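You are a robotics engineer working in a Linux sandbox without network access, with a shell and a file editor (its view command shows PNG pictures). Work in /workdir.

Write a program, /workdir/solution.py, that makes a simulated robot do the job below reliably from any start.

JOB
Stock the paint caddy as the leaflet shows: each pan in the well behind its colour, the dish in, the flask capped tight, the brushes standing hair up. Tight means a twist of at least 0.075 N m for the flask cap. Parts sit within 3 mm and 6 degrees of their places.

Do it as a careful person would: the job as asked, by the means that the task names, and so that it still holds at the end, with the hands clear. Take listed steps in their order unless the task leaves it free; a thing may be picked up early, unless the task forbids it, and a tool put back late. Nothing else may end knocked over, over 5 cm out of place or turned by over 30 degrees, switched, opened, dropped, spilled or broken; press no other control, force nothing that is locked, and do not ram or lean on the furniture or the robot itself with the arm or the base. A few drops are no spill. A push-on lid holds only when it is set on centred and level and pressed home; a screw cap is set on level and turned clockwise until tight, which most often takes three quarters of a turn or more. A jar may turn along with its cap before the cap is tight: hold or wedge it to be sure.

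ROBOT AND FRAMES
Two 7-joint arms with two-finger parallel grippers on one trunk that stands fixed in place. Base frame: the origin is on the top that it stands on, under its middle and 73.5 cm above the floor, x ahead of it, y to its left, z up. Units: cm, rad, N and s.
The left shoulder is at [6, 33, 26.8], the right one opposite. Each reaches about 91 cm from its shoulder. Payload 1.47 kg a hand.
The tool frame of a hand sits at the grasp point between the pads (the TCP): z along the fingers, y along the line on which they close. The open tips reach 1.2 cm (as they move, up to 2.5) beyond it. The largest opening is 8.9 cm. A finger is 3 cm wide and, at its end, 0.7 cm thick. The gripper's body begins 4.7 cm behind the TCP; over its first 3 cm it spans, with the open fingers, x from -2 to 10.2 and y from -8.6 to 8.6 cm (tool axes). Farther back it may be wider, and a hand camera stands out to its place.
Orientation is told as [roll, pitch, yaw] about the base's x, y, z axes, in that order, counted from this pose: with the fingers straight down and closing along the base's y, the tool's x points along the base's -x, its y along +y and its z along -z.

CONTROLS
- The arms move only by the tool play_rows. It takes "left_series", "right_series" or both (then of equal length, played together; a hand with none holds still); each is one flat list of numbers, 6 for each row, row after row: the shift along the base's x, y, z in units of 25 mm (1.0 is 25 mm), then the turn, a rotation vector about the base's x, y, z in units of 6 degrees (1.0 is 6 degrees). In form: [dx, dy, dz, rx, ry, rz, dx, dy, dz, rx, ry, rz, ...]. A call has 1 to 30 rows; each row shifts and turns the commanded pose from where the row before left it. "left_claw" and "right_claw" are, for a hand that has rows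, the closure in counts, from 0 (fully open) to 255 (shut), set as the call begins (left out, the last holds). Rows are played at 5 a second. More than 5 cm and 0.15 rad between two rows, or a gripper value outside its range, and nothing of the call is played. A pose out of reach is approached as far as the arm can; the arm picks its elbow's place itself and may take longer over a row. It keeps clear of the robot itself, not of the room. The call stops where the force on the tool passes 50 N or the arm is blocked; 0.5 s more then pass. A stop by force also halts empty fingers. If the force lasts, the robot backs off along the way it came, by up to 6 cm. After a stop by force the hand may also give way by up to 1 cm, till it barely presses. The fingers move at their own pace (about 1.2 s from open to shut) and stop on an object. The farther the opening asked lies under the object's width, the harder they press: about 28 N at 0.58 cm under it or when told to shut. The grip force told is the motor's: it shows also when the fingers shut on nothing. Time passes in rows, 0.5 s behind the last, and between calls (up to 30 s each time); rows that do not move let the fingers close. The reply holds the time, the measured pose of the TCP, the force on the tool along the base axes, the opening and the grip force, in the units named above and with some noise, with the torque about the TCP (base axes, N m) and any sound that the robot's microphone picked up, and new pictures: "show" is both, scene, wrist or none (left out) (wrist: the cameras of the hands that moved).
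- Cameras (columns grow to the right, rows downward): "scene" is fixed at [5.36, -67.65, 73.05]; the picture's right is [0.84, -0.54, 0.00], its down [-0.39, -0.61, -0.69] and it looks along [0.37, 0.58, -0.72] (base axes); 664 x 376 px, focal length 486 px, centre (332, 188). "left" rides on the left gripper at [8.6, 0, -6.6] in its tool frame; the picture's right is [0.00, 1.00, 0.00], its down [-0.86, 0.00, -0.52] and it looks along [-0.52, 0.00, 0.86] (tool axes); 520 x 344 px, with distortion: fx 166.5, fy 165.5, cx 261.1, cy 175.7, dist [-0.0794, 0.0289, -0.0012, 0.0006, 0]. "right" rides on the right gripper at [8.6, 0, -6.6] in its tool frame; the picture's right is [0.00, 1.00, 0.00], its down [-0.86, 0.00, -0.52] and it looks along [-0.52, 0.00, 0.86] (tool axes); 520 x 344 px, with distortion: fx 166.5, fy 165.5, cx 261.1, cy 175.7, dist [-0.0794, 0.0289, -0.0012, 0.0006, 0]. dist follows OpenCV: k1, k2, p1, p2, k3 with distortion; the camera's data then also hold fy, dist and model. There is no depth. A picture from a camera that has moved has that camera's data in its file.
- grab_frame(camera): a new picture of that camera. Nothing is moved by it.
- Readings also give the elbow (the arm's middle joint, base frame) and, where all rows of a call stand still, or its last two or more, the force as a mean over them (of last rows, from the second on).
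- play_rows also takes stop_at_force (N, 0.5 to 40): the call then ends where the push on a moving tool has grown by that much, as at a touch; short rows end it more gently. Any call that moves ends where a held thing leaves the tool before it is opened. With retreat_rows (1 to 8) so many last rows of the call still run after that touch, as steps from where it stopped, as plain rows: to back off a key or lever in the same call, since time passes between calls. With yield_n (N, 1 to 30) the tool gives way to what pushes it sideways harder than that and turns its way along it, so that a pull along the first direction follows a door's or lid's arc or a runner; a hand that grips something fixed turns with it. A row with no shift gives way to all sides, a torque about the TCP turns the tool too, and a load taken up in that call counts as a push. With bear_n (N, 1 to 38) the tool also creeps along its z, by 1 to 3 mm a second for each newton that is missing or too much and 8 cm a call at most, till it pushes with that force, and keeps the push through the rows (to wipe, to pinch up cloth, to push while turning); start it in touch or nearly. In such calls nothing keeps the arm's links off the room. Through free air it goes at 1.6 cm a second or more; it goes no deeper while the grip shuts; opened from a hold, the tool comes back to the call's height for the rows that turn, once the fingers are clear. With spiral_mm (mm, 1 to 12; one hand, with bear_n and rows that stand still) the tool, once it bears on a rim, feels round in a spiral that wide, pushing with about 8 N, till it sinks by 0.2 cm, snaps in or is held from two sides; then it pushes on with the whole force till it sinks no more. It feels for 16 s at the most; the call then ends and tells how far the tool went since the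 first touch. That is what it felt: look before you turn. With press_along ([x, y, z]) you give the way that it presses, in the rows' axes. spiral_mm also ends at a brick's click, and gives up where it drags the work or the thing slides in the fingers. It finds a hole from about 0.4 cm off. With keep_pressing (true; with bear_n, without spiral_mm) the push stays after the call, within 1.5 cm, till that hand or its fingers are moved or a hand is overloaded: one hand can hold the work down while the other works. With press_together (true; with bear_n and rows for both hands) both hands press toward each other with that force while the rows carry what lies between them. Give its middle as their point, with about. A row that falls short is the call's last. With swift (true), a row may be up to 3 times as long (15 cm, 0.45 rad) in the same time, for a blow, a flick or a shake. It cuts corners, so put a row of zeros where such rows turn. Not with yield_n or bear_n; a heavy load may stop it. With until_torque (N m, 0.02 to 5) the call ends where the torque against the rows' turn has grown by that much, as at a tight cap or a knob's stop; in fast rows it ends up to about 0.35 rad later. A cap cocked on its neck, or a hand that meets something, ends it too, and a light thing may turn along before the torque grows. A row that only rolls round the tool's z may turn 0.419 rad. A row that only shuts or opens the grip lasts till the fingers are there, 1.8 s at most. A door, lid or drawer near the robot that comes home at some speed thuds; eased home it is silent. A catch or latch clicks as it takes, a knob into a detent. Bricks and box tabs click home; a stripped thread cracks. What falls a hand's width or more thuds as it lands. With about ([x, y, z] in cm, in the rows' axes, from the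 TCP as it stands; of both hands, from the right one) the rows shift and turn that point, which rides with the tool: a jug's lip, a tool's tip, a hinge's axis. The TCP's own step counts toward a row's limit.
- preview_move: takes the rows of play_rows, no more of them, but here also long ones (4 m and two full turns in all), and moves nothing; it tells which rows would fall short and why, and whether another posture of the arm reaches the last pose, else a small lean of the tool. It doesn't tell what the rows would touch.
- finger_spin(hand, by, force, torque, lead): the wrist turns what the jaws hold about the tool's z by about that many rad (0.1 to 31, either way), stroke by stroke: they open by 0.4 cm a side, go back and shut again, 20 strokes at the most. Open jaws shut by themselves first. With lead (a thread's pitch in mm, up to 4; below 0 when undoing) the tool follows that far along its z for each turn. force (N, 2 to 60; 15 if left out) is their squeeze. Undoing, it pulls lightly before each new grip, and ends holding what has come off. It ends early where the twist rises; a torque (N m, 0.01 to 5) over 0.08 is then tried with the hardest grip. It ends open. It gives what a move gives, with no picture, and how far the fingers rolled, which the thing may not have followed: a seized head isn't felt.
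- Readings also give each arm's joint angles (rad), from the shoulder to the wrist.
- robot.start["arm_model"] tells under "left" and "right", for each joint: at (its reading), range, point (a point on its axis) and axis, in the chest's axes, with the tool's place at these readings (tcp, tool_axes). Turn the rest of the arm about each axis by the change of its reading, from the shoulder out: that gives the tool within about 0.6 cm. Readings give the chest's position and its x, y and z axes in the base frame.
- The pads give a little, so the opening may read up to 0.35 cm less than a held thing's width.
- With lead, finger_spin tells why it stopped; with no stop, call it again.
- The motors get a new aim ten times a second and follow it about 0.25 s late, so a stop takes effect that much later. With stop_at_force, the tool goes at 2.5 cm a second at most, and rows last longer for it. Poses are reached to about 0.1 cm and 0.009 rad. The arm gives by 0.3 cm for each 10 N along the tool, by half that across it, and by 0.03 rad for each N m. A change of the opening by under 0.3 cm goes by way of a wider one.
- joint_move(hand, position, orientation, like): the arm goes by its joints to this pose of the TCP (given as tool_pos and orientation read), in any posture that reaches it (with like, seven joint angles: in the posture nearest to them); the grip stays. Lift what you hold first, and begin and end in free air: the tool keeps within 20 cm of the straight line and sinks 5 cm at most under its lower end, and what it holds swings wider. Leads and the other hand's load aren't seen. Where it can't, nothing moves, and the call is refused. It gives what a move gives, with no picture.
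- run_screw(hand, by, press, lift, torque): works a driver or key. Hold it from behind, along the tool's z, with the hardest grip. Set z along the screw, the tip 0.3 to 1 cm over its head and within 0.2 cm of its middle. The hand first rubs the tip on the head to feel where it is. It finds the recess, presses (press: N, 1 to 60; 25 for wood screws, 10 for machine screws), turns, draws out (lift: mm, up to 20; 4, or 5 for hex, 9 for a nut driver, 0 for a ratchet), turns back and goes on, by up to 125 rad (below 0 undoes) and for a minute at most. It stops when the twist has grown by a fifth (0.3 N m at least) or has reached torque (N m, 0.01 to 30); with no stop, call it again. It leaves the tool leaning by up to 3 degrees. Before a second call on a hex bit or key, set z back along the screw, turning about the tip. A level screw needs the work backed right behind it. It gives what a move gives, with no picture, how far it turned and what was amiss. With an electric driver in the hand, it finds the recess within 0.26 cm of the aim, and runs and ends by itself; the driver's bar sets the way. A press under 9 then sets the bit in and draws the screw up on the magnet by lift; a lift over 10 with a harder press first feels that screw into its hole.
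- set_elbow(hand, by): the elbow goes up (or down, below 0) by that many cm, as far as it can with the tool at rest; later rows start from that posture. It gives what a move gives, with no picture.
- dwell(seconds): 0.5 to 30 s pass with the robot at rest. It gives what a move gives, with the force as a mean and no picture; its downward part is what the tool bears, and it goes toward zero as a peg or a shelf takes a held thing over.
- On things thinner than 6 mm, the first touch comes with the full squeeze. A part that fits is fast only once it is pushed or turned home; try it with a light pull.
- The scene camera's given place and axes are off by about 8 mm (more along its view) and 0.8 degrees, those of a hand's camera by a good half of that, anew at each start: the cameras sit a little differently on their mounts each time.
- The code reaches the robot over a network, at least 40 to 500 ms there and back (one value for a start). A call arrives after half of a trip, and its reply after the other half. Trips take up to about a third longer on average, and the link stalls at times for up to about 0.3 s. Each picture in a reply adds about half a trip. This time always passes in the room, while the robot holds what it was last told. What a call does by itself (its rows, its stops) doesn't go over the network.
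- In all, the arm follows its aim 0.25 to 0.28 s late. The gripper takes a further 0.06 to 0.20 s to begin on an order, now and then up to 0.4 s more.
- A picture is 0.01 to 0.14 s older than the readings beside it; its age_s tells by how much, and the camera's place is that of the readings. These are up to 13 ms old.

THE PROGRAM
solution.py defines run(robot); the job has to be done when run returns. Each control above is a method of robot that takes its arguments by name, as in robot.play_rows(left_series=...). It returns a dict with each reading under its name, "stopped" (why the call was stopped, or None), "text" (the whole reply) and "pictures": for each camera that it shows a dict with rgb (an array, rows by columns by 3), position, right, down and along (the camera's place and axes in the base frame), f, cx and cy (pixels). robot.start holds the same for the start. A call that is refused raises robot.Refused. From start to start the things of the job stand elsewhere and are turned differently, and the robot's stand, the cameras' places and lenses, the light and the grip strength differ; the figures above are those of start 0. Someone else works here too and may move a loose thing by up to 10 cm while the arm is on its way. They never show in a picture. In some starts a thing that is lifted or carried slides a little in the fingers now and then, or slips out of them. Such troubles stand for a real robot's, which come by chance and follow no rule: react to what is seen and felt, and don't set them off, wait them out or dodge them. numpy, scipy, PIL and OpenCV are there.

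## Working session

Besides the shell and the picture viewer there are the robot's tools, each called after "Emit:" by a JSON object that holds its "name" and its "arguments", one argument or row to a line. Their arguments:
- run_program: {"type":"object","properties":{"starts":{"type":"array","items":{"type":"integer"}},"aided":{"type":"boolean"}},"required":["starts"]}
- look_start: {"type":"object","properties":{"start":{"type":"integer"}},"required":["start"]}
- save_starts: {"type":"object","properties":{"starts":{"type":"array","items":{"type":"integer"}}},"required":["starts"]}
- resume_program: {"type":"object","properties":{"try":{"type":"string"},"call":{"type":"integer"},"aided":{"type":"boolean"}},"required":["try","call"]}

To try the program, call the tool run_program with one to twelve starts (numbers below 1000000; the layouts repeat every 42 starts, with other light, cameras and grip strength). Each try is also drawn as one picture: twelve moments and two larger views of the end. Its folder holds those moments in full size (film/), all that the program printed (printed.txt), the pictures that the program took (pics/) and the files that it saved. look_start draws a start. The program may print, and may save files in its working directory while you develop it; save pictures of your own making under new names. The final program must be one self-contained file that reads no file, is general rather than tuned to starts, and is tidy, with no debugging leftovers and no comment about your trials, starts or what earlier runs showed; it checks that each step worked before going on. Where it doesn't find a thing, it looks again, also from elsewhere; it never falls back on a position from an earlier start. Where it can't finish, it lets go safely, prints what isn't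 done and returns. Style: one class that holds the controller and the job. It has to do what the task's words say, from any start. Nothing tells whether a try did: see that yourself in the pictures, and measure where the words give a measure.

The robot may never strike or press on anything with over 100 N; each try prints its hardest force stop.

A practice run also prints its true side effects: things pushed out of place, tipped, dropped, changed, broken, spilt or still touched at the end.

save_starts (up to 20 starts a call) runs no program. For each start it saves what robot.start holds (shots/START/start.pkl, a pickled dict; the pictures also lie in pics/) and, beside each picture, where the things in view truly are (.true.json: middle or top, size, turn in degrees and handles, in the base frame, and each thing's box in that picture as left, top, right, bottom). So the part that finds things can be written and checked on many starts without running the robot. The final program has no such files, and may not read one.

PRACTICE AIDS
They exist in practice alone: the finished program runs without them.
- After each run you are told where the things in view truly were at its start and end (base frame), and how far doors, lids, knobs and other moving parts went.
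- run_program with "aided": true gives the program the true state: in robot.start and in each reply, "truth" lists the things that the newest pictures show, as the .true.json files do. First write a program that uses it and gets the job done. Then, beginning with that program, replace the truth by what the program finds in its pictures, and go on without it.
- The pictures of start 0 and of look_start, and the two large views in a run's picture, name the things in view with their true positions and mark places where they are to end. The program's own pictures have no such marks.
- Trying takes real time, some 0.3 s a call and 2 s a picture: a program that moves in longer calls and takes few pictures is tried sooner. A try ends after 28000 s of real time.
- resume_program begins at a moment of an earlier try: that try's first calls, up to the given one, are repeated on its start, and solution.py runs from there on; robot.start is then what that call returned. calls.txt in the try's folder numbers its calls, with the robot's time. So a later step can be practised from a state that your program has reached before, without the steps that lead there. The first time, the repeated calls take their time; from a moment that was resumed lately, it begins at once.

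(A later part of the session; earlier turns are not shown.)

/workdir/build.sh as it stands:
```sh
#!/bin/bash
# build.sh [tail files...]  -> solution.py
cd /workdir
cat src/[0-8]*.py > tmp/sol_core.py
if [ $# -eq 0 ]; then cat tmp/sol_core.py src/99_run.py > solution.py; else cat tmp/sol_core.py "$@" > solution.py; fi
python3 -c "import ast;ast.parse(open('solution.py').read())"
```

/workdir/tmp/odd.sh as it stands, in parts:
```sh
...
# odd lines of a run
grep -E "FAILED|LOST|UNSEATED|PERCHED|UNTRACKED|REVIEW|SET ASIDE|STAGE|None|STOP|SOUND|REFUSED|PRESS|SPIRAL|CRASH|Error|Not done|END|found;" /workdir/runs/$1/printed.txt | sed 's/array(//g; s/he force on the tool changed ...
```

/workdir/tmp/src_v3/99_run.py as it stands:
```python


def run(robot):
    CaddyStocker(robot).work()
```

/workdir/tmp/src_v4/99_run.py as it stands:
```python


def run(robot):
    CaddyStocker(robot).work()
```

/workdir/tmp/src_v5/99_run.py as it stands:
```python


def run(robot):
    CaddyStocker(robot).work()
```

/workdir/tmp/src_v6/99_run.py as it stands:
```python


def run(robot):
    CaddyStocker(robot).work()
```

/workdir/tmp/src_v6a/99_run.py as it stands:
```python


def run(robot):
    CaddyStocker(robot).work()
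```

Emit:
{"name": "run_program", "arguments": {
  "starts": [0,1,2,7,19,23],
  "aided": true
}}

```text
start 0: the program ran to its end; ended at 738 s after 345 calls; force stops 0; side effects: none; picture: runs/026_start0/film.png
truly, at the start (base frame, cm): paint caddy middle [25.7, -3.6, 1.4], turned 103.0 degrees; yellow paint pan middle [34.2, -27.6, 0.7], turned -88.0 degrees; orange paint pan middle [15.5, -26.5, 0.7], turned -84.0 degrees; red paint pan middle [45.5, -18.6, 0.7], turned -44.0 degrees; pink paint pan middle [27.5, -26.5, 0.7], turned -88.0 degrees; purple paint pan middle [44.9, -32.6, 0.7], turned -108.0 degrees; blue paint pan middle [18.3, -21.5, 0.7], turned -84.0 degrees; teal paint pan middle [16.4, -32.7, 0.7], turned -83.0 degrees; green paint pan middle [40.9, -18.9, 0.7], turned -3.0 degrees; beige paint pan middle [28.2, -22.2, 0.7], turned -97.0 degrees; brown paint pan middle [37.1, -31.7, 0.7], turned -97.0 degrees; grey paint pan middle [11.2, -20.4, 0.7], turned -116.0 degrees; black paint pan middle [39.3, -24.4, 0.7], turned -95.0 degrees; mixing dish middle [42.3, -10.1, 0.9], turned -101.0 degrees; square water flask middle [46.0, -2.1, 3.1], turned -116.0 degrees; thin red brush middle [37.6, 19.9, 1.7], turned -92.0 degrees
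truly, at the end (base frame, cm): paint caddy middle [25.7, -3.6, 1.4], turned 103.0 degrees; yellow paint pan middle [34.2, -27.6, 0.7], turned -88.0 degrees; orange paint pan middle [15.5, -26.5, 0.7], turned -84.0 degrees; red paint pan middle [45.5, -18.6, 0.7], turned -44.0 degrees; pink paint pan middle [27.5, -26.5, 0.7], turned -88.0 degrees; purple paint pan middle [44.9, -32.6, 0.7], turned -108.0 degrees; teal paint pan middle [32.1, -13.6, 2.9], turned -78.0 degrees; green paint pan middle [40.9, -18.9, 0.7], turned -3.0 degrees; beige paint pan middle [28.2, -22.2, 0.7], turned -97.0 degrees; brown paint pan middle [30.2, -5.4, 2.9], turned 103.0 degrees; grey paint pan middle [29.6, -2.7, 2.9], turned 103.0 degrees; black paint pan middle [39.3, -24.3, 0.7], turned -92.0 degrees; mixing dish middle [42.3, -10.1, 0.9], turned -101.0 degrees; square water flask middle [46.0, -2.1, 3.1], turned -116.0 degrees; thin red brush middle [37.6, 19.9, 1.7], turned -92.0 degrees; medium blue brush middle [37.5, 16.3, 1.8], turned -92.0 degrees
................................................................................................
...................................................................................................
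...................................................................................................
...................................................................................................
...................................................................................................
...................................................................................................
...................................................................................................
...................................................................................................
...................................................................................................
...................................................................................................
...................................................................................................
...................................................................................................
...................................................................................................
...................................................................................................
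...................................................................................................
...................................................................................................
...................................................................................................
...................................................................................................
...................................................................................................
...................................................................................................
...................................................................................................
...................................................................................................
...................................................................................................
...................................................................................................

[345 738s] END done [('brown pan', True), ('teal pan', True), ('grey pan', True), ('blue pan', True)]

start 1: the program ran to its end; ended at 646 s after 315 calls; force stops 0; side effects: none; picture: runs/026_start1/film.png
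truly, at the start (base frame, cm): paint caddy middle [27.2, -2.4, 1.4], turned 95.0 degrees; yellow paint pan middle [34.5, -27.3, 0.7], turned -124.0 degrees; orange paint pan middle [11.5, -25.8, 0.7], turned -73.0 degrees; red paint pan middle [41.9, -21.5, 0.7], turned -92.0 degrees; pink paint pan middle [26.8, -27.5, 0.7], turned -96.0 degrees; purple paint pan middle [49.0, -23.1, 0.7], turned -123.0 degrees; blue paint pan middle [22.5, -22.2, 0.7], turned -88.0 degrees; teal paint pan middle [25.8, -34.5, 0.7], turned -101.0 degrees; green paint pan middle [41.2, -30.6, 0.7], turned -123.0 degrees; beige paint pan middle [27.6, -19.5, 0.7], turned -82.0 degrees; brown paint pan middle [31.1, -34.2, 0.7], turned -83.0 degrees; grey paint pan middle [16.1, -21.2, 0.7], turned -63.0 degrees; black paint pan middle [36.7, -22.5, 0.7], turned -95.0 degrees; mixing dish middle [42.2, -12.6, 0.9], turned -98.0 degrees; square water flask middle [41.0, -3.9, 3.1], turned -83.0 degrees; thin red brush middle [25.1, 19.6, 1.7], turned -94.0 degrees
truly, at the end (base frame, cm): paint caddy middle [27.2, -2.4, 1.4], turned 95.0 degrees; yellow paint pan middle [34.5, -27.3, 0.7], turned -124.0 degrees; orange paint pan middle [26.3, -10.9, 2.9], turned -85.0 degrees; red paint pan middle [26.1, -8.1, 2.9], turned 95.0 degrees; pink paint pan middle [26.8, -27.5, 0.7], turned -96.0 degrees; purple paint pan middle [25.6, -2.6, 2.9], turned 95.0 degrees; blue paint pan middle [22.5, -22.2, 0.7], turned -88.0 degrees; teal paint pan middle [25.8, -34.5, 0.7], turned -101.0 degrees; green paint pan middle [41.2, -30.6, 0.7], turned -123.0 degrees; beige paint pan middle [27.6, -19.5, 0.7], turned -82.0 degrees; brown paint pan middle [31.1, -34.2, 0.7], turned -83.0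 degrees; grey paint pan middle [16.1, -21.2, 0.7], turned -63.0 degrees; black paint pan middle [30.9, 0.8, 2.9], turned -85.0 degrees; mixing dish middle [42.2, -12.6, 0.9], turned -98.0 degrees; square water flask middle [41.0, -3.9, 3.1], turned -83.0 degrees; thin red brush middle [25.1, 19.6, 1.7], turned -94.0 degrees
.............................................................................................
...................................................................................................
...................................................................................................
...................................................................................................
...................................................................................................
...................................................................................................
...................................................................................................
...................................................................................................
...................................................................................................
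...................................................................................................
...................................................................................................
...................................................................................................
...................................................................................................
...................................................................................................
...................................................................................................
...................................................................................................
...................................................................................................
...................................................................................................
...................................................................................................
...................................................................................................
...................................................................................................
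...................................................................................................
...................................................................................................
...................................................................................................

[315 646s] END done [('orange pan', True), ('black pan', True), ('red pan', True), ('purple pan', True)]

start 2: the program ran to its end; ended at 693 s after 304 calls; force stops 0; side effects: none; picture: runs/026_start2/film.png
truly, at the start (base frame, cm): paint caddy middle [24.8, -3.4, 1.4], turned -97.0 degrees; yellow paint pan middle [34.9, -28.5, 0.7], turned -80.0 degrees; orange paint pan middle [22.5, -31.4, 0.7], turned -101.0 degrees; red paint pan middle [45.8, -19.9, 0.7], turned -99.0 degrees; pink paint pan middle [29.4, -27.1, 0.7], turned -95.0 degrees; purple paint pan middle [52.1, -25.9, 0.7], turned -90.0 degrees; blue paint pan middle [11.6, -16.3, 0.7], turned -87.0 degrees; teal paint pan middle [28.1, -33.8, 0.7], turned -41.0 degrees; green paint pan middle [40.5, -27.1, 0.7], turned -76.0 degrees; beige paint pan middle [17.8, -21.1, 0.7], turned -80.0 degrees; brown paint pan middle [40.2, -32.2, 0.7], turned -61.0 degrees; grey paint pan middle [30.1, -21.4, 0.7], turned -106.0 degrees; black paint pan middle [38.8, -22.4, 0.7], turned 113.0 degrees; mixing dish middle [42.9, -13.2, 0.9], turned -114.0 degrees; square water flask middle [43.8, -5.4, 3.1], turned -113.0 degrees; thin red brush middle [35.3, 20.4, 1.7], turned -90.0 degrees
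truly, at the end (base frame, cm): paint caddy middle [24.8, -3.4, 1.4], turned -97.0 degrees; yellow paint pan middle [34.9, -28.5, 0.7], turned -80.0 degrees; orange paint pan middle [22.5, -31.4, 0.7], turned -101.0 degrees; red paint pan middle [45.8, -19.9, 0.7], turned -99.0 degrees; pink paint pan middle [29.4, -27.1, 0.7], turned -95.0 degrees; purple paint pan middle [26.4, -3.6, 2.9], turned 83.0 degrees; blue paint pan middle [11.6, -16.3, 0.7], turned -87.0 degrees; teal paint pan middle [28.1, -33.8, 0.7], turned -41.0 degrees; green paint pan middle [40.5, -27.1, 0.7], turned -76.0 degrees; beige paint pan middle [21.5, 2.6, 2.9], turned -97.0 degrees; brown paint pan middle [21.2, -0.2, 2.9], turned 83.0 degrees; grey paint pan middle [20.9, -2.9, 2.9], turned 83.0 degrees; black paint pan middle [38.8, -22.4, 0.7], turned 113.0 degrees; mixing dish middle [42.9, -13.2, 0.9], turned -114.0 degrees; square water flask middle [43.8, -5.4, 3.1], turned -113.0 degrees; thin red brush middle [35.3, 20.4, 1.7], turned -90.0 degrees
.............................................................................................
...................................................................................................
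...................................................................................................
...................................................................................................
...................................................................................................
...................................................................................................
...................................................................................................
...................................................................................................
...................................................................................................
...................................................................................................
...................................................................................................
...................................................................................................
...................................................................................................
...................................................................................................
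...................................................................................................
...................................................................................................
...................................................................................................
...................................................................................................
...................................................................................................
...................................................................................................
...................................................................................................
...................................................................................................
...................................................................................................
...................................................................................................

[304 692s] END done [('grey pan', True), ('beige pan', True), ('brown pan', True), ('purple pan', True)]

start 7: the program ran to its end; ended at 742 s after 314 calls; force stops 0; side effects: none; picture: runs/026_start7/film.png
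truly, at the start (base frame, cm): paint caddy middle [25.0, -3.2, 1.4], turned -92.0 degrees; yellow paint pan middle [35.3, -27.6, 0.7], turned -85.0 degrees; orange paint pan middle [21.2, -33.1, 0.7], turned -16.0 degrees; red paint pan middle [48.4, -9.5, 0.7], turned -112.0 degrees; pink paint pan middle [39.4, -20.2, 0.7], turned 144.0 degrees; purple paint pan middle [29.0, -28.2, 0.7], turned -63.0 degrees; blue paint pan middle [9.6, -13.7, 0.7], turned -50.0 degrees; teal paint pan middle [16.1, -24.4, 0.7], turned -87.0 degrees; green paint pan middle [44.4, -26.0, 0.7], turned -101.0 degrees; beige paint pan middle [28.8, -21.1, 0.7], turned -74.0 degrees; brown paint pan middle [39.1, -33.0, 0.7], turned -120.0 degrees; grey paint pan middle [23.0, -23.6, 0.7], turned -104.0 degrees; black paint pan middle [33.9, -21.3, 0.7], turned -89.0 degrees; mixing dish middle [38.3, -11.9, 0.9], turned 28.0 degrees; square water flask middle [40.1, -3.1, 3.1], turned -99.0 degrees; thin red brush middle [41.2, 19.1, 1.7], turned -80.0 degrees
truly, at the end (base frame, cm): paint caddy middle [25.0, -3.2, 1.4], turned -92.0 degrees; yellow paint pan middle [35.3, -27.6, 0.7], turned -85.0 degrees; orange paint pan middle [21.2, -33.1, 0.7], turned -16.0 degrees; red paint pan middle [48.4, -9.5, 0.7], turned -112.0 degrees; pink paint pan middle [39.4, -20.2, 0.7], turned 144.0 degrees; purple paint pan middle [29.0, -28.2, 0.7], turned -63.0 degrees; blue paint pan middle [26.6, -6.0, 2.9], turned -92.0 degrees; teal paint pan middle [21.5, 8.2, 2.9], turned -92.0 degrees; green paint pan middle [21.4, 5.4, 2.9], turned 88.0 degrees; beige paint pan middle [21.3, 2.6, 2.9], turned -92.0 degrees; brown paint pan middle [39.3, -33.2, 0.7], turned -118.0 degrees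; grey paint pan middle [23.0, -23.6, 0.7], turned -104.0 degrees; black paint pan middle [33.9, -21.3, 0.7], turned -89.0 degrees; mixing dish middle [38.3, -11.9, 0.9], turned 28.0 degrees; square water flask middle [40.1, -3.0, 3.1], turned -98.0 degrees; thin red brush middle [41.2, 19.1, 1.7], turned -80.0 degrees
...............................................................................................
...................................................................................................
...................................................................................................
...................................................................................................
...................................................................................................
...................................................................................................
...................................................................................................
...................................................................................................
...................................................................................................
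...................................................................................................
...................................................................................................
...................................................................................................
...................................................................................................
...................................................................................................
...................................................................................................
...................................................................................................
...................................................................................................
...................................................................................................
...................................................................................................
...................................................................................................
...................................................................................................
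...................................................................................................
...................................................................................................
...................................................................................................

[313 742s] END done [('teal pan', True), ('beige pan', True), ('blue pan', True), ('green pan', True)]

start 19: the program ran to its end; ended at 990 s after 450 calls; force stops 0; side effects: none; picture: runs/026_start19/film.png
truly, at the start (base frame, cm): paint caddy middle [24.1, -3.5, 1.4], turned -88.0 degrees; yellow paint pan middle [31.8, -26.4, 0.7], turned -76.0 degrees; orange paint pan middle [13.6, -27.2, 0.7], turned -68.0 degrees; red paint pan middle [44.0, -22.8, 0.7], turned -77.0 degrees; pink paint pan middle [14.7, -21.3, 0.7], turned 94.0 degrees; purple paint pan middle [46.5, -27.6, 0.7], turned -90.0 degrees; blue paint pan middle [11.3, -17.3, 0.7], turned -87.0 degrees; teal paint pan middle [24.7, -34.4, 0.7], turned -64.0 degrees; green paint pan middle [37.8, -27.4, 0.7], turned -81.0 degrees; beige paint pan middle [37.1, -10.0, 0.7], turned -112.0 degrees; brown paint pan middle [24.7, -20.3, 0.7], turned -93.0 degrees; grey paint pan middle [22.8, -28.2, 0.7], turned -100.0 degrees; black paint pan middle [35.7, -21.6, 0.7], turned -79.0 degrees; mixing dish middle [44.5, -10.6, 0.9], turned -97.0 degrees; square water flask middle [36.2, 4.4, 3.1], turned -76.0 degrees; thin red brush middle [35.6, 17.9, 1.7], turned -95.0 degrees
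truly, at the end (base frame, cm): paint caddy middle [24.2, -3.5, 1.4], turned -89.0 degrees; yellow paint pan middle [31.8, -26.4, 0.7], turned -76.0 degrees; orange paint pan middle [13.6, -27.2, 0.7], turned -68.0 degrees; red paint pan middle [44.0, -22.8, 0.7], turned -77.0 degrees; pink paint pan middle [14.7, -21.3, 0.7], turned 94.0 degrees; purple paint pan middle [25.8, -3.4, 2.9], turned -89.0 degrees; blue paint pan middle [11.3, -17.3, 0.7], turned -87.0 degrees; teal paint pan middle [24.7, -34.4, 0.7], turned -64.0 degrees; green paint pan middle [20.1, 4.9, 2.9], turned 91.0 degrees; beige paint pan middle [37.1, -10.0, 0.7], turned -112.0 degrees; brown paint pan middle [24.7, -20.3, 0.7], turned -93.0 degrees; grey paint pan middle [20.2, -3.5, 2.9], turned -89.0 degrees; black paint pan middle [20.2, -6.3, 2.9], turned -89.0 degrees; mixing dish middle [44.6, -10.5, 0.9], turned -97.0 degrees; square water flask middle [36.2, 4.4, 3.1], turned -76.0 degrees; thin red brush middle [35.6, 17.9, 1.7], turned -95.0 degrees
.............................................................................................
...................................................................................................
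...................................................................................................
...................................................................................................
...................................................................................................
...................................................................................................
...................................................................................................
...................................................................................................
...................................................................................................
...................................................................................................
...................................................................................................
...................................................................................................
...................................................................................................
...................................................................................................
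...................................................................................................
...................................................................................................
...................................................................................................
...................................................................................................
...................................................................................................
...................................................................................................
...................................................................................................
...................................................................................................
...................................................................................................
...................................................................................................

[434 990s] END done [('green pan', True), ('grey pan', True), ('purple pan', True), ('black pan', True)]

start 23: the program ran to its end; ended at 1298 s after 637 calls; force stops 0; side effects: wc brown on the floor; picture: runs/026_start23/film.png
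truly, at the start (base frame, cm): paint caddy middle [23.0, -3.5, 1.4], turned -110.0 degrees; yellow paint pan middle [34.3, -26.7, 0.7], turned -95.0 degrees; orange paint pan middle [16.1, -25.7, 0.7], turned -112.0 degrees; red paint pan middle [44.3, -15.3, 0.7], turned -88.0 degrees; pink paint pan middle [27.5, -28.5, 0.7], turned -86.0 degrees; purple paint pan middle [45.4, -33.3, 0.7], turned -120.0 degrees; blue paint pan middle [21.3, -21.7, 0.7], turned -89.0 degrees; teal paint pan middle [23.2, -33.4, 0.7], turned -88.0 degrees; green paint pan middle [45.0, -27.4, 0.7], turned -90.0 degrees; beige paint pan middle [28.4, -24.3, 0.7], turned -85.0 degrees; brown paint pan middle [28.5, -34.6, 0.7], turned 49.0 degrees; grey paint pan middle [17.0, -30.3, 0.7], turned -78.0 degrees; black paint pan middle [42.4, -20.5, 0.7], turned -89.0 degrees; mixing dish middle [41.7, -9.3, 0.9], turned -84.0 degrees; square water flask middle [38.8, 9.2, 3.1], turned -59.0 degrees; thin red brush middle [34.0, 19.4, 1.7], turned -98.0 degrees
truly, at the end (base frame, cm): paint caddy middle [23.0, -3.5, 1.4], turned -110.0 degrees; yellow paint pan middle [34.3, -26.7, 0.7], turned -95.0 degrees; red paint pan middle [44.3, -15.3, 0.7], turned -88.0 degrees; pink paint pan middle [27.5, -28.5, 0.7], turned -86.0 degrees; purple paint pan middle [45.4, -33.3, 0.7], turned -120.0 degrees; blue paint pan middle [33.9, -35.4, 0.7], turned 89.0 degrees; teal paint pan middle [23.2, -33.4, 0.7], turned -88.0 degrees; green paint pan middle [45.0, -27.4, 0.7], turned -90.0 degrees; beige paint pan middle [32.9, -18.1, 1.6], turned 156.0 degrees; grey paint pan middle [19.2, -2.1, 2.9], turned -110.0 degrees; black paint pan middle [42.4, -20.5, 0.7], turned -89.0 degrees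; mixing dish middle [41.7, -9.3, 0.9], turned -84.0 degrees; square water flask middle [38.8, 9.2, 3.1], turned -59.0 degrees; thin red brush middle [34.0, 19.4, 1.7], turned -98.0 degrees; medium blue brush middle [33.5, 15.8, 1.8], turned -98.0 degrees; thick black brush middle [34.4, 22.9, 1.9], turned -98.0 degrees
....................................................................................
...................................................................................................
...................................................................................................
...................................................................................................
...................................................................................................
...................................................................................................
...................................................................................................
...................................................................................................
...................................................................................................
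...................................................................................................
...................................................................................................
...................................................................................................
...................................................................................................
...................................................................................................
...................................................................................................
...................................................................................................
...................................................................................................
...................................................................................................
...................................................................................................
...................................................................................................
...................................................................................................
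...................................................................................................
...................................................................................................
...................................................................................................

[636 1298s] END done [('grey pan', True), ('beige pan', True), ('brown pan', np.False_), ('blue pan', np.False_)]
```

```bash
cd /workdir; ./build.sh; grep -vE "^\.\.\.|  hold|  caddy" runs/026_start23/printed.txt | sed 's/array(//g; s/np.False_/F/g; s/np.True_/T/g; s/he force on the tool changed by as muc.*//' | cut -c1-330
```

```text
[38 55s] CADDY right {'calibrate': True} 4 ([22.98, -3.52,  0.  ]), -110.2, 'tilt', 0.0) [-0.133, 0.331, 0.257, 0.001, -0.0, 0.001]
[56 92s] CADDY left {'calibrate': True} 4 ([22.97, -3.52,  0.  ]), -110.2, 'tilt', 0.0) [0.316, -0.161, -0.297, 0.002, -0.005, 0.004]
[68 106s] found; missing [] leaflets [([52.  , -0.75,  0.  ]), -3.0)]
[68 106s] no tip grey pan
[75 146s]   again beige pan ok 1 [ 28.5  -24.36   0.71] d [0.07 0.01] sc 0.40 miss 0.02 [([28.4, -24.3, 0.7], -85.0, 0)]
[85 165s] TIPPED beige pan 2.0 [ 34.   -16.     4.2    1.07   1.15] [([32.9, -18.1, 1.6], 156.0, 90)]
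[98 186s] REVIEW [ 34. -16.   0.] changed [] missing ['beige pan'] dt 20.8
[110 226s]   placed beige pan True 4 sc 0.26 miss 0.18 seat [23.51 -6.7   2.92] [([32.9, -18.1, 1.6], 156.0, 90)]
[110 226s] REVIEW [22.97 -3.52  0.  ] changed [('beige pan', ([23.51, -6.7 ,  2.92]), (-110.2, 'tilt', 0.0)), F, [([32.9, -18.1, 1.6], 156.0, 90)])] missing [] dt 1.1
[110 226s] SEEN beige pan [23.51 -6.7   2.92] [([32.9, -18.1, 1.6], 156.0, 90)]
[116 238s]   again brown pan ok 1 [ 28.52 -34.6    0.72] d [0.06 0.13] sc 0.54 miss 0.24 [([28.5, -34.6, 0.7], 49.0, 0)]
   REFUSED joint_move it found no way there; nothing moved
   SOUND 125 ['heard: thud, thud']
[128 264s] TIPPED brown pan 3.2 [ 34.   -35.5    6.19   1.45   1.31] [([46.8, -39.1, -72.5], -128.0, 90)]
[141 285s] REVIEW [ 34.  -35.5   0. ] changed [] missing ['brown pan'] dt 8.0
[153 312s]   placed brown pan True 4 sc 0.31 miss 0.18 seat [24.48 -4.09  2.92] [([46.8, -39.1, -72.5], -128.0, 90)]
[153 312s]   placed beige pan True 4 sc 0.23 miss 0.06 seat [21.16  3.1   2.92] [([32.9, -18.1, 1.6], 156.0, 90)]
[153 312s] REVIEW [22.98 -3.52  0.  ] changed [('brown pan', ([24.48, -4.09,  2.92]), (-110.2, 'tilt', 0.0)), F, [([46.8, -39.1, -72.5], -128.0, 90)]), ('beige pan', ([21.16,  3.1 ,  2.92]), (-110.2, 'tilt', 0.0)), True, [([32.9, -18.1, 1.6], 156.0, 90)])] missing [] dt 1.3
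[153 312s] SEEN brown pan [24.48 -4.09  2.92] [([46.8, -39.1, -72.5], -128.0, 90)]
[159 325s]   again blue pan ok 1 [ 21.42 -21.71   0.71] d [0.13 0.06] sc 0.49 miss 0.07 [([21.3, -21.7, 0.7], -89.0, 0)]
[169 342s] TIPPED blue pan 2.0 [ 34.   -35.5    5.51   1.06   0.91] [([36.2, -32.3, 1.0], -167.0, 90)]
[182 364s] REVIEW [ 34.  -35.5   0. ] changed [('blue pan', ([ 36.25, -32.27,   0.98]), (-141.5, 'tilt', 90.0)), F, [([36.2, -32.3, 1.0], -167.0, 90)])] missing [] dt 8.2
[182 364s] SEEN blue pan [ 36.25 -32.27   0.98] [([36.2, -32.3, 1.0], -167.0, 90)]
[182 364s] PLAN grey pan ('right', [11.43,  0.23,  3.63, -0.5 ,  3.12]), 2.0, 2.7, '') dt 2.5
[188 389s]   again grey pan ok 1 [ 16.96 -30.35   0.71] d [-0.04  0.04] sc 0.29 miss 0.10 [([17.0, -30.3, 0.7], -78.0, 0)]
[197 403s]   lower True err [ 0.08  0.04 -0.02] pitch -0.50  
[200 405s]   placed grey pan True 1 sc 0.38 miss 0.01 seat [19.24 -2.14  2.92] [([19.3, -2.1, 2.9], -110.0, 0)]
[200 405s] STOCKED grey pan True 11 [([19.3, -2.1, 2.9], -110.0, 0)]
[200 405s] STOCKED beige pan True 10 [([32.9, -18.1, 1.6], 156.0, 90)]
[200 405s] PLAN brown pan ('right', [34.32,  1.  ,  5.37,  0.  ,  3.36]), 3.2, 4.6, '') dt 0.7
[205 413s]   again brown pan ok 1 [24.63 -3.46  2.92] d [0.13 0.61] sc 0.40 miss 0.09 [([46.8, -39.1, -72.5], -128.0, 90)]
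[209 420s]   pick FAILED w 4.62 [24.62 -3.45  8.91] None
[222 438s]   placed brown pan True 4 sc 0.27 miss 0.20 seat [23.52 -6.69  2.92] [([46.8, -39.1, -72.5], -128.0, 90)]
[222 438s] REVIEW [24.63 -3.46  2.92] changed [('brown pan', ([23.52, -6.69,  2.92]), (-110.3, 'tilt', 0.0)), F, [([46.8, -39.1, -72.5], -128.0, 90)])] missing [] dt 2.0
[222 438s] PLAN brown pan ('right', [31.59,  0.98,  5.37,  0.  ,  3.38]), 3.2, 4.6, '') dt 0.7
[227 450s]   again brown pan ok 1 [23.65 -6.1   2.92] d [0.13 0.6 ] sc 0.38 miss 0.12 [([46.8, -39.1, -72.5], -128.0, 90)]
[231 457s]   pick FAILED w 4.59 [23.55 -6.    8.88] None
[244 475s]   placed beige pan UNSEATED 4 sc 0.13 miss 0.06 seat [21.15  3.13  2.92] [([32.9, -18.1, 1.6], 156.0, 90)]
[244 475s]   placed brown pan True 4 sc 0.34 miss 0.19 seat [23.5  -6.68  2.92] [([46.8, -39.1, -72.5], -128.0, 90)]
[244 475s]   placed beige pan True 4 sc 0.34 miss 0.10 seat [24.47 -4.06  2.92] [([32.9, -18.1, 1.6], 156.0, 90)]
[244 475s] REVIEW [23.65 -6.1   2.92] changed [('brown pan', ([23.5 , -6.68,  2.92]), (-110.2, 'tilt', 0.0)), F, [([46.8, -39.1, -72.5], -128.0, 90)]), ('beige pan', ([24.47, -4.06,  2.92]), (-110.2, 'tilt', 0.0)), F, [([32.9, -18.1, 1.6], 156.0, 90)])] missing [] dt 1.9
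[244 475s] PLAN brown pan ('right', [31.1 ,  0.98,  5.37,  0.  ,  0.24]), 3.2, 4.6, '') dt 0.9
[249 484s]   again brown pan ok 1 [23.32 -7.29  2.92] d [-0.18 -0.61] sc 0.37 miss 0.11 [([46.8, -39.1, -72.5], -128.0, 90)]
[253 491s]   pick FAILED w 4.61 [23.1  -7.75  8.95] None
[266 512s]   placed brown pan True 4 sc 0.39 miss 0.21 seat [23.49 -6.7   2.92] [([46.8, -39.1, -72.5], -128.0, 90)]
[266 512s]   placed beige pan True 4 sc 0.33 miss 0.08 seat [24.46 -4.07  2.92] [([32.9, -18.1, 1.6], 156.0, 90)]
[266 512s] REVIEW [23.32 -7.29  2.92] changed [('brown pan', ([23.49, -6.7 ,  2.92]), (-110.2, 'tilt', 0.0)), F, [([46.8, -39.1, -72.5], -128.0, 90)])] missing [] dt 1.7
[266 512s] PLAN brown pan ('right', [31.7 ,  0.99,  5.79, -0.5 ,  3.37]), 3.2, 4.6, '') dt 1.5
[271 524s]   again brown pan ok 1 [23.22 -7.31  2.92] d [-0.27 -0.61] sc 0.35 miss 0.29 [([46.8, -39.1, -72.5], -128.0, 90)]
[275 532s]   pick FAILED w 4.63 [23.93 -5.77  8.79] None
[288 549s]   placed brown pan True 4 sc 0.37 miss 0.22 seat [23.51 -6.69  2.92] [([46.8, -39.1, -72.5], -128.0, 90)]
[288 549s]   placed beige pan True 4 sc 0.33 miss 0.08 seat [24.47 -4.07  2.92] [([32.9, -18.1, 1.6], 156.0, 90)]
[288 549s] REVIEW [23.22 -7.31  2.92] changed [('brown pan', ([23.51, -6.69,  2.92]), (-110.2, 'tilt', 0.0)), F, [([46.8, -39.1, -72.5], -128.0, 90)])] missing [] dt 1.7
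[288 549s] PLAN brown pan ('left', [43.39, -1.16,  5.37,  0.  ,  2.37]), 3.2, 4.6, '') dt 3.8
[295 571s]   again brown pan ok 1 [23.39 -6.92  2.92] d [-0.12 -0.22] sc 0.45 miss 0.29 [([46.8, -39.1, -72.5], -128.0, 90)]
[299 578s]   pick FAILED w 4.66 [23.23 -7.05  8.86] None
[314 601s]   placed brown pan True 4 sc 0.38 miss 0.21 seat [23.5  -6.7   2.92] [([46.8, -39.1, -72.5], -128.0, 90)]
[314 601s]   placed beige pan True 4 sc 0.32 miss 0.10 seat [24.47 -4.07  2.92] [([32.9, -18.1, 1.6], 156.0, 90)]
[314 601s] REVIEW [23.39 -6.92  2.92] changed [] missing [] dt 2.0
[314 601s] PLAN brown pan ('left', [43.39, -1.16,  5.37,  0.  ,  5.51]), 3.2, 4.6, '') dt 4.2
[321 625s]   again brown pan ok 1 [23.63 -6.53  2.92] d [0.13 0.17] sc 0.39 miss 0.19 [([46.8, -39.1, -72.5], -128.0, 90)]
[325 632s]   pick FAILED w 4.64 [23.64 -6.52  9.02] None
[340 658s]   placed brown pan True 4 sc 0.36 miss 0.20 seat [23.5  -6.69  2.92] [([46.8, -39.1, -72.5], -128.0, 90)]
[340 658s]   placed beige pan True 4 sc 0.37 miss 0.09 seat [24.47 -4.07  2.92] [([32.9, -18.1, 1.6], 156.0, 90)]
[340 658s] REVIEW [23.63 -6.53  2.92] changed [] missing [] dt 1.4
[340 658s] PLAN brown pan ('right', [31.64,  0.98,  6.  , -0.3 ,  3.37]), 3.2, 4.6, '') dt 5.5
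[345 673s]   again brown pan ok 1 [23.33 -7.07  2.91] d [-0.17 -0.37] sc 0.24 miss 0.20 [([46.8, -39.1, -72.5], -128.0, 90)]
[349 680s]   pick FAILED w 4.61 [23.68 -5.99  9.39] None
[362 698s]   placed brown pan True 4 sc 0.36 miss 0.22 seat [23.5  -6.7   2.92] [([46.8, -39.1, -72.5], -128.0, 90)]
[362 698s]   placed beige pan True 4 sc 0.33 miss 0.10 seat [24.47 -4.07  2.92] [([32.9, -18.1, 1.6], 156.0, 90)]
[362 698s] REVIEW [23.33 -7.07  2.91] changed [] missing [] dt 1.8
[362 698s] PLAN brown pan ('left', [43.43, -1.16,  5.7 , -0.3 ,  2.37]), 3.2, 4.6, '') dt 7.6
[369 723s]   again brown pan ok 1 [23.35 -7.07  2.92] d [-0.15 -0.38] sc 0.35 miss 0.20 [([46.8, -39.1, -72.5], -128.0, 90)]
[373 731s]   pick FAILED w 4.59 [22.98 -8.13  9.12] None
[388 755s]   placed brown pan True 4 sc 0.36 miss 0.20 seat [23.5  -6.7   2.92] [([46.8, -39.1, -72.5], -128.0, 90)]
[388 755s]   placed beige pan True 4 sc 0.31 miss 0.09 seat [24.47 -4.07  2.92] [([32.9, -18.1, 1.6], 156.0, 90)]
[388 755s] REVIEW [23.35 -7.07  2.92] changed [] missing [] dt 1.7
[388 755s] PLAN brown pan ('left', [43.34, -1.15,  5.7 , -0.3 ,  5.51]), 3.2, 4.6, '') dt 7.4
[395 782s]   again brown pan ok 1 [23.44 -7.    2.91] d [-0.07 -0.3 ] sc 0.30 miss 0.19 [([46.8, -39.1, -72.5], -128.0, 90)]
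[399 789s]   pick FAILED w 4.61 [23.77 -6.05  9.02] None
[414 815s]   placed brown pan True 4 sc 0.37 miss 0.21 seat [23.5  -6.7   2.92] [([46.8, -39.1, -72.5], -128.0, 90)]
[414 815s]   placed beige pan True 4 sc 0.33 miss 0.09 seat [24.47 -4.07  2.92] [([32.9, -18.1, 1.6], 156.0, 90)]
[414 815s] REVIEW [23.44 -7.    2.91] changed [] missing [] dt 1.5
[414 815s] PLAN brown pan ('left', [43.34, -1.15,  5.7 ,  0.3 ,  2.37]), 3.2, 4.6, '') dt 6.6
[421 837s]   again brown pan ok 1 [23.5  -6.91  2.91] d [ 0.   -0.21] sc 0.48 miss 0.10 [([46.8, -39.1, -72.5], -128.0, 90)]
[425 845s]   pick FAILED w 4.61 [23.85 -5.71  8.95] None
[440 868s]   placed brown pan True 4 sc 0.40 miss 0.22 seat [23.5  -6.69  2.92] [([46.8, -39.1, -72.5], -128.0, 90)]
[440 868s]   placed beige pan True 4 sc 0.36 miss 0.09 seat [24.47 -4.07  2.92] [([32.9, -18.1, 1.6], 156.0, 90)]
[440 868s] REVIEW [23.5  -6.91  2.91] changed [] missing [] dt 1.8
[440 868s] STOCKED brown pan False -1 [([46.8, -39.1, -72.5], -128.0, 90)]
[440 868s] PLAN blue pan ('right', [29.04, -0.  ,  2.91, -0.5 ,  0.58]), 3.2, 4.6, ('STAGE', [ 34. , -35.5]))) dt 24.7
[446 906s]   again blue pan ok 1 [ 36.18 -32.29   0.98] d [-0.07 -0.04] sc 0.56 miss 0.11 [([36.2, -32.3, 1.0], -167.0, 90)]
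[455 921s]   lower True err [-0.05 -0.01 -0.09] pitch 1.07  
[457 924s]   SET ASIDE
[457 924s] PLAN blue pan None dt 139.8
[457 924s] STOCKED blue pan False 9 [([33.9, -35.5, 2.6], 90.0, 1)]
[457 924s] STOCKED grey pan True 11 [([19.3, -2.1, 2.9], -110.0, 0)]
[457 924s] PLAN beige pan ('right', [34.31,  1.  ,  5.37,  0.  ,  3.36]), 3.2, 4.6, '') dt 0.5
[463 965s]   again beige pan ok 1 [24.6  -3.45  2.92] d [0.14 0.61] sc 0.38 miss 0.31 [([32.9, -18.1, 1.6], 156.0, 90)]
[467 972s]   pick FAILED w 4.62 [24.6  -3.4   8.76] None
[480 990s]   placed brown pan True 4 sc 0.29 miss 0.20 seat [23.5  -6.7   2.92] [([46.8, -39.1, -72.5], -128.0, 90)]
[480 990s]   placed beige pan True 4 sc 0.36 miss 0.18 seat [24.47 -4.07  2.92] [([32.9, -18.1, 1.6], 156.0, 90)]
[480 990s] REVIEW [24.6  -3.45  2.92] changed [('beige pan', ([24.47, -4.07,  2.92]), (-110.2, 'tilt', 0.0)), F, [([32.9, -18.1, 1.6], 156.0, 90)])] missing [] dt 1.5
[480 990s] PLAN beige pan ('right', [34.37,  1.  ,  5.7 , -0.3 ,  3.36]), 3.2, 4.6, '') dt 0.9
[485 1001s]   again beige pan ok 1 [24.16 -4.84  2.92] d [-0.31 -0.77] sc 0.49 miss 0.27 [([32.9, -18.1, 1.6], 156.0, 90)]
[489 1008s]   pick FAILED w 4.59 [24.4  -3.81  9.15] None
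[502 1026s]   placed brown pan True 4 sc 0.30 miss 0.19 seat [23.5  -6.7   2.92] [([46.8, -39.1, -72.5], -128.0, 90)]
[502 1026s]   placed beige pan True 4 sc 0.36 miss 0.14 seat [24.47 -4.07  2.92] [([32.9, -18.1, 1.6], 156.0, 90)]
[502 1026s] REVIEW [24.16 -4.84  2.92] changed [('beige pan', ([24.47, -4.07,  2.92]), (-110.2, 'tilt', 0.0)), F, [([32.9, -18.1, 1.6], 156.0, 90)])] missing [] dt 1.5
[502 1026s] PLAN beige pan ('right', [34.43,  1.  ,  5.79, -0.5 ,  3.36]), 3.2, 4.6, '') dt 1.2
[507 1037s]   again beige pan ok 1 [24.32 -4.37  2.91] d [-0.14 -0.3 ] sc 0.51 miss 0.18 [([32.9, -18.1, 1.6], 156.0, 90)]
[511 1045s]   pick FAILED w 4.59 [24.93 -2.66  8.79] None
[524 1062s]   placed brown pan True 4 sc 0.31 miss 0.19 seat [23.52 -6.69  2.92] [([46.8, -39.1, -72.5], -128.0, 90)]
[524 1062s]   placed beige pan True 4 sc 0.38 miss 0.16 seat [24.49 -4.06  2.92] [([32.9, -18.1, 1.6], 156.0, 90)]
[524 1062s] REVIEW [24.32 -4.37  2.91] changed [] missing [] dt 1.6
[524 1062s] PLAN beige pan ('left', [41.42, -1.11,  5.37,  0.  ,  2.33]), 3.2, 4.6, '') dt 2.9
[531 1082s]   again beige pan LOST 1 [24.49 -4.06  2.92] d [0. 0.] sc 0.32 miss 0.54 [([32.9, -18.1, 1.6], 156.0, 90)]
[531 1082s]   pick FAILED w 4.64 [24.43 -4.08  9.03] None
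[546 1106s]   placed brown pan True 4 sc 0.35 miss 0.21 seat [24.47 -4.06  2.92] [([46.8, -39.1, -72.5], -128.0, 90)]
[546 1106s]   placed beige pan True 4 sc 0.25 miss 0.17 seat [23.51 -6.69  2.92] [([32.9, -18.1, 1.6], 156.0, 90)]
[546 1106s] REVIEW [24.49 -4.06  2.92] changed [('brown pan', ([24.47, -4.06,  2.92]), (-110.2, 'tilt', 0.0)), F, [([46.8, -39.1, -72.5], -128.0, 90)]), ('beige pan', ([23.51, -6.69,  2.92]), (-110.2, 'tilt', 0.0)), F, [([32.9, -18.1, 1.6], 156.0, 90)])] missing [] dt 1.4
[546 1106s] PLAN beige pan ('right', [31.59,  0.98,  5.37,  0.  ,  3.38]), 3.2, 4.6, '') dt 0.5
[551 1116s]   again beige pan ok 1 [23.63 -6.09  2.92] d [0.13 0.6 ] sc 0.38 miss 0.27 [([32.9, -18.1, 1.6], 156.0, 90)]
[555 1124s]   pick FAILED w 4.64 [23.54 -6.11  8.85] None
[568 1142s]   placed brown pan True 4 sc 0.33 miss 0.18 seat [23.5  -6.69  2.92] [([46.8, -39.1, -72.5], -128.0, 90)]
[568 1142s]   placed beige pan True 4 sc 0.36 miss 0.10 seat [24.46 -4.06  2.92] [([32.9, -18.1, 1.6], 156.0, 90)]
[568 1142s] REVIEW [23.63 -6.09  2.92] changed [('brown pan', ([23.5 , -6.69,  2.92]), (-110.2, 'tilt', 0.0)), F, [([46.8, -39.1, -72.5], -128.0, 90)]), ('beige pan', ([24.46, -4.06,  2.92]), (-110.2, 'tilt', 0.0)), F, [([32.9, -18.1, 1.6], 156.0, 90)])] missing [] dt 1.4
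[568 1142s] PLAN beige pan ('left', [41.41, -1.11,  5.37,  0.  ,  2.33]), 3.2, 4.6, '') dt 2.5
[575 1161s]   again beige pan LOST 1 [24.46 -4.06  2.92] d [0. 0.] sc 0.29 miss 0.55 [([32.9, -18.1, 1.6], 156.0, 90)]
[575 1161s]   pick FAILED w 4.58 [24.53 -4.06  8.91] None
[590 1185s]   placed brown pan True 4 sc 0.34 miss 0.21 seat [24.47 -4.06  2.92] [([46.8, -39.1, -72.5], -128.0, 90)]
[590 1185s]   placed beige pan True 4 sc 0.26 miss 0.17 seat [23.5  -6.69  2.92] [([32.9, -18.1, 1.6], 156.0, 90)]
[590 1185s] REVIEW [24.46 -4.06  2.92] changed [('brown pan', ([24.47, -4.06,  2.92]), (-110.2, 'tilt', 0.0)), F, [([46.8, -39.1, -72.5], -128.0, 90)]), ('beige pan', ([23.5 , -6.69,  2.92]), (-110.2, 'tilt', 0.0)), F, [([32.9, -18.1, 1.6], 156.0, 90)])] missing [] dt 1.4
[590 1185s] PLAN beige pan ('right', [31.65,  0.98,  5.7 , -0.3 ,  3.37]), 3.2, 4.6, '') dt 0.9
[595 1195s]   again beige pan ok 1 [23.21 -7.41  2.92] d [-0.29 -0.72] sc 0.31 miss 0.16 [([32.9, -18.1, 1.6], 156.0, 90)]
[599 1203s]   pick FAILED w 4.57 [23.66 -6.39  8.89] None
[612 1221s]   placed brown pan True 4 sc 0.37 miss 0.23 seat [23.5  -6.69  2.92] [([46.8, -39.1, -72.5], -128.0, 90)]
[612 1221s]   placed beige pan True 4 sc 0.33 miss 0.09 seat [24.47 -4.06  2.92] [([32.9, -18.1, 1.6], 156.0, 90)]
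[612 1221s] REVIEW [23.21 -7.41  2.92] changed [('brown pan', ([23.5 , -6.69,  2.92]), (-110.2, 'tilt', 0.0)), F, [([46.8, -39.1, -72.5], -128.0, 90)]), ('beige pan', ([24.47, -4.06,  2.92]), (-110.2, 'tilt', 0.0)), F, [([32.9, -18.1, 1.6], 156.0, 90)])] missing [] dt 1.3
[612 1221s] PLAN beige pan ('left', [41.41, -1.11,  5.37,  0.  ,  2.33]), 3.2, 4.6, '') dt 2.5
[619 1239s]   again beige pan LOST 1 [24.47 -4.06  2.92] d [0. 0.] sc 0.27 miss 0.53 [([32.9, -18.1, 1.6], 156.0, 90)]
[619 1239s]   pick FAILED w 4.62 [24.4  -4.    8.68] None
[619 1239s] STOCKED beige pan False -7 [([32.9, -18.1, 1.6], 156.0, 90)]
[619 1239s] STOCKED brown pan False -2 [([46.8, -39.1, -72.5], -128.0, 90)]
[619 1239s] PLAN blue pan None dt 118.2
[619 1239s] STOCKED blue pan False 8 [([33.9, -35.4, 0.7], 89.0, 0)]
[634 1292s]   placed brown pan True 4 sc 0.26 miss 0.18 seat [23.5  -6.7   2.92] [([46.8, -39.1, -72.5], -128.0, 90)]
[634 1292s]   placed beige pan True 4 sc 0.22 miss 0.06 seat [21.15  3.12  2.92] [([32.9, -18.1, 1.6], 156.0, 90)]
[634 1292s] REVIEW [22.97 -3.51  0.  ] changed [('beige pan', ([21.15,  3.12,  2.92]), (-110.2, 'tilt', 0.0)), True, [([32.9, -18.1, 1.6], 156.0, 90)])] missing [] dt 1.3

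[636 1298s] END done [('grey pan', True), ('beige pan', True), ('brown pan', F), ('blue pan', F)]
```

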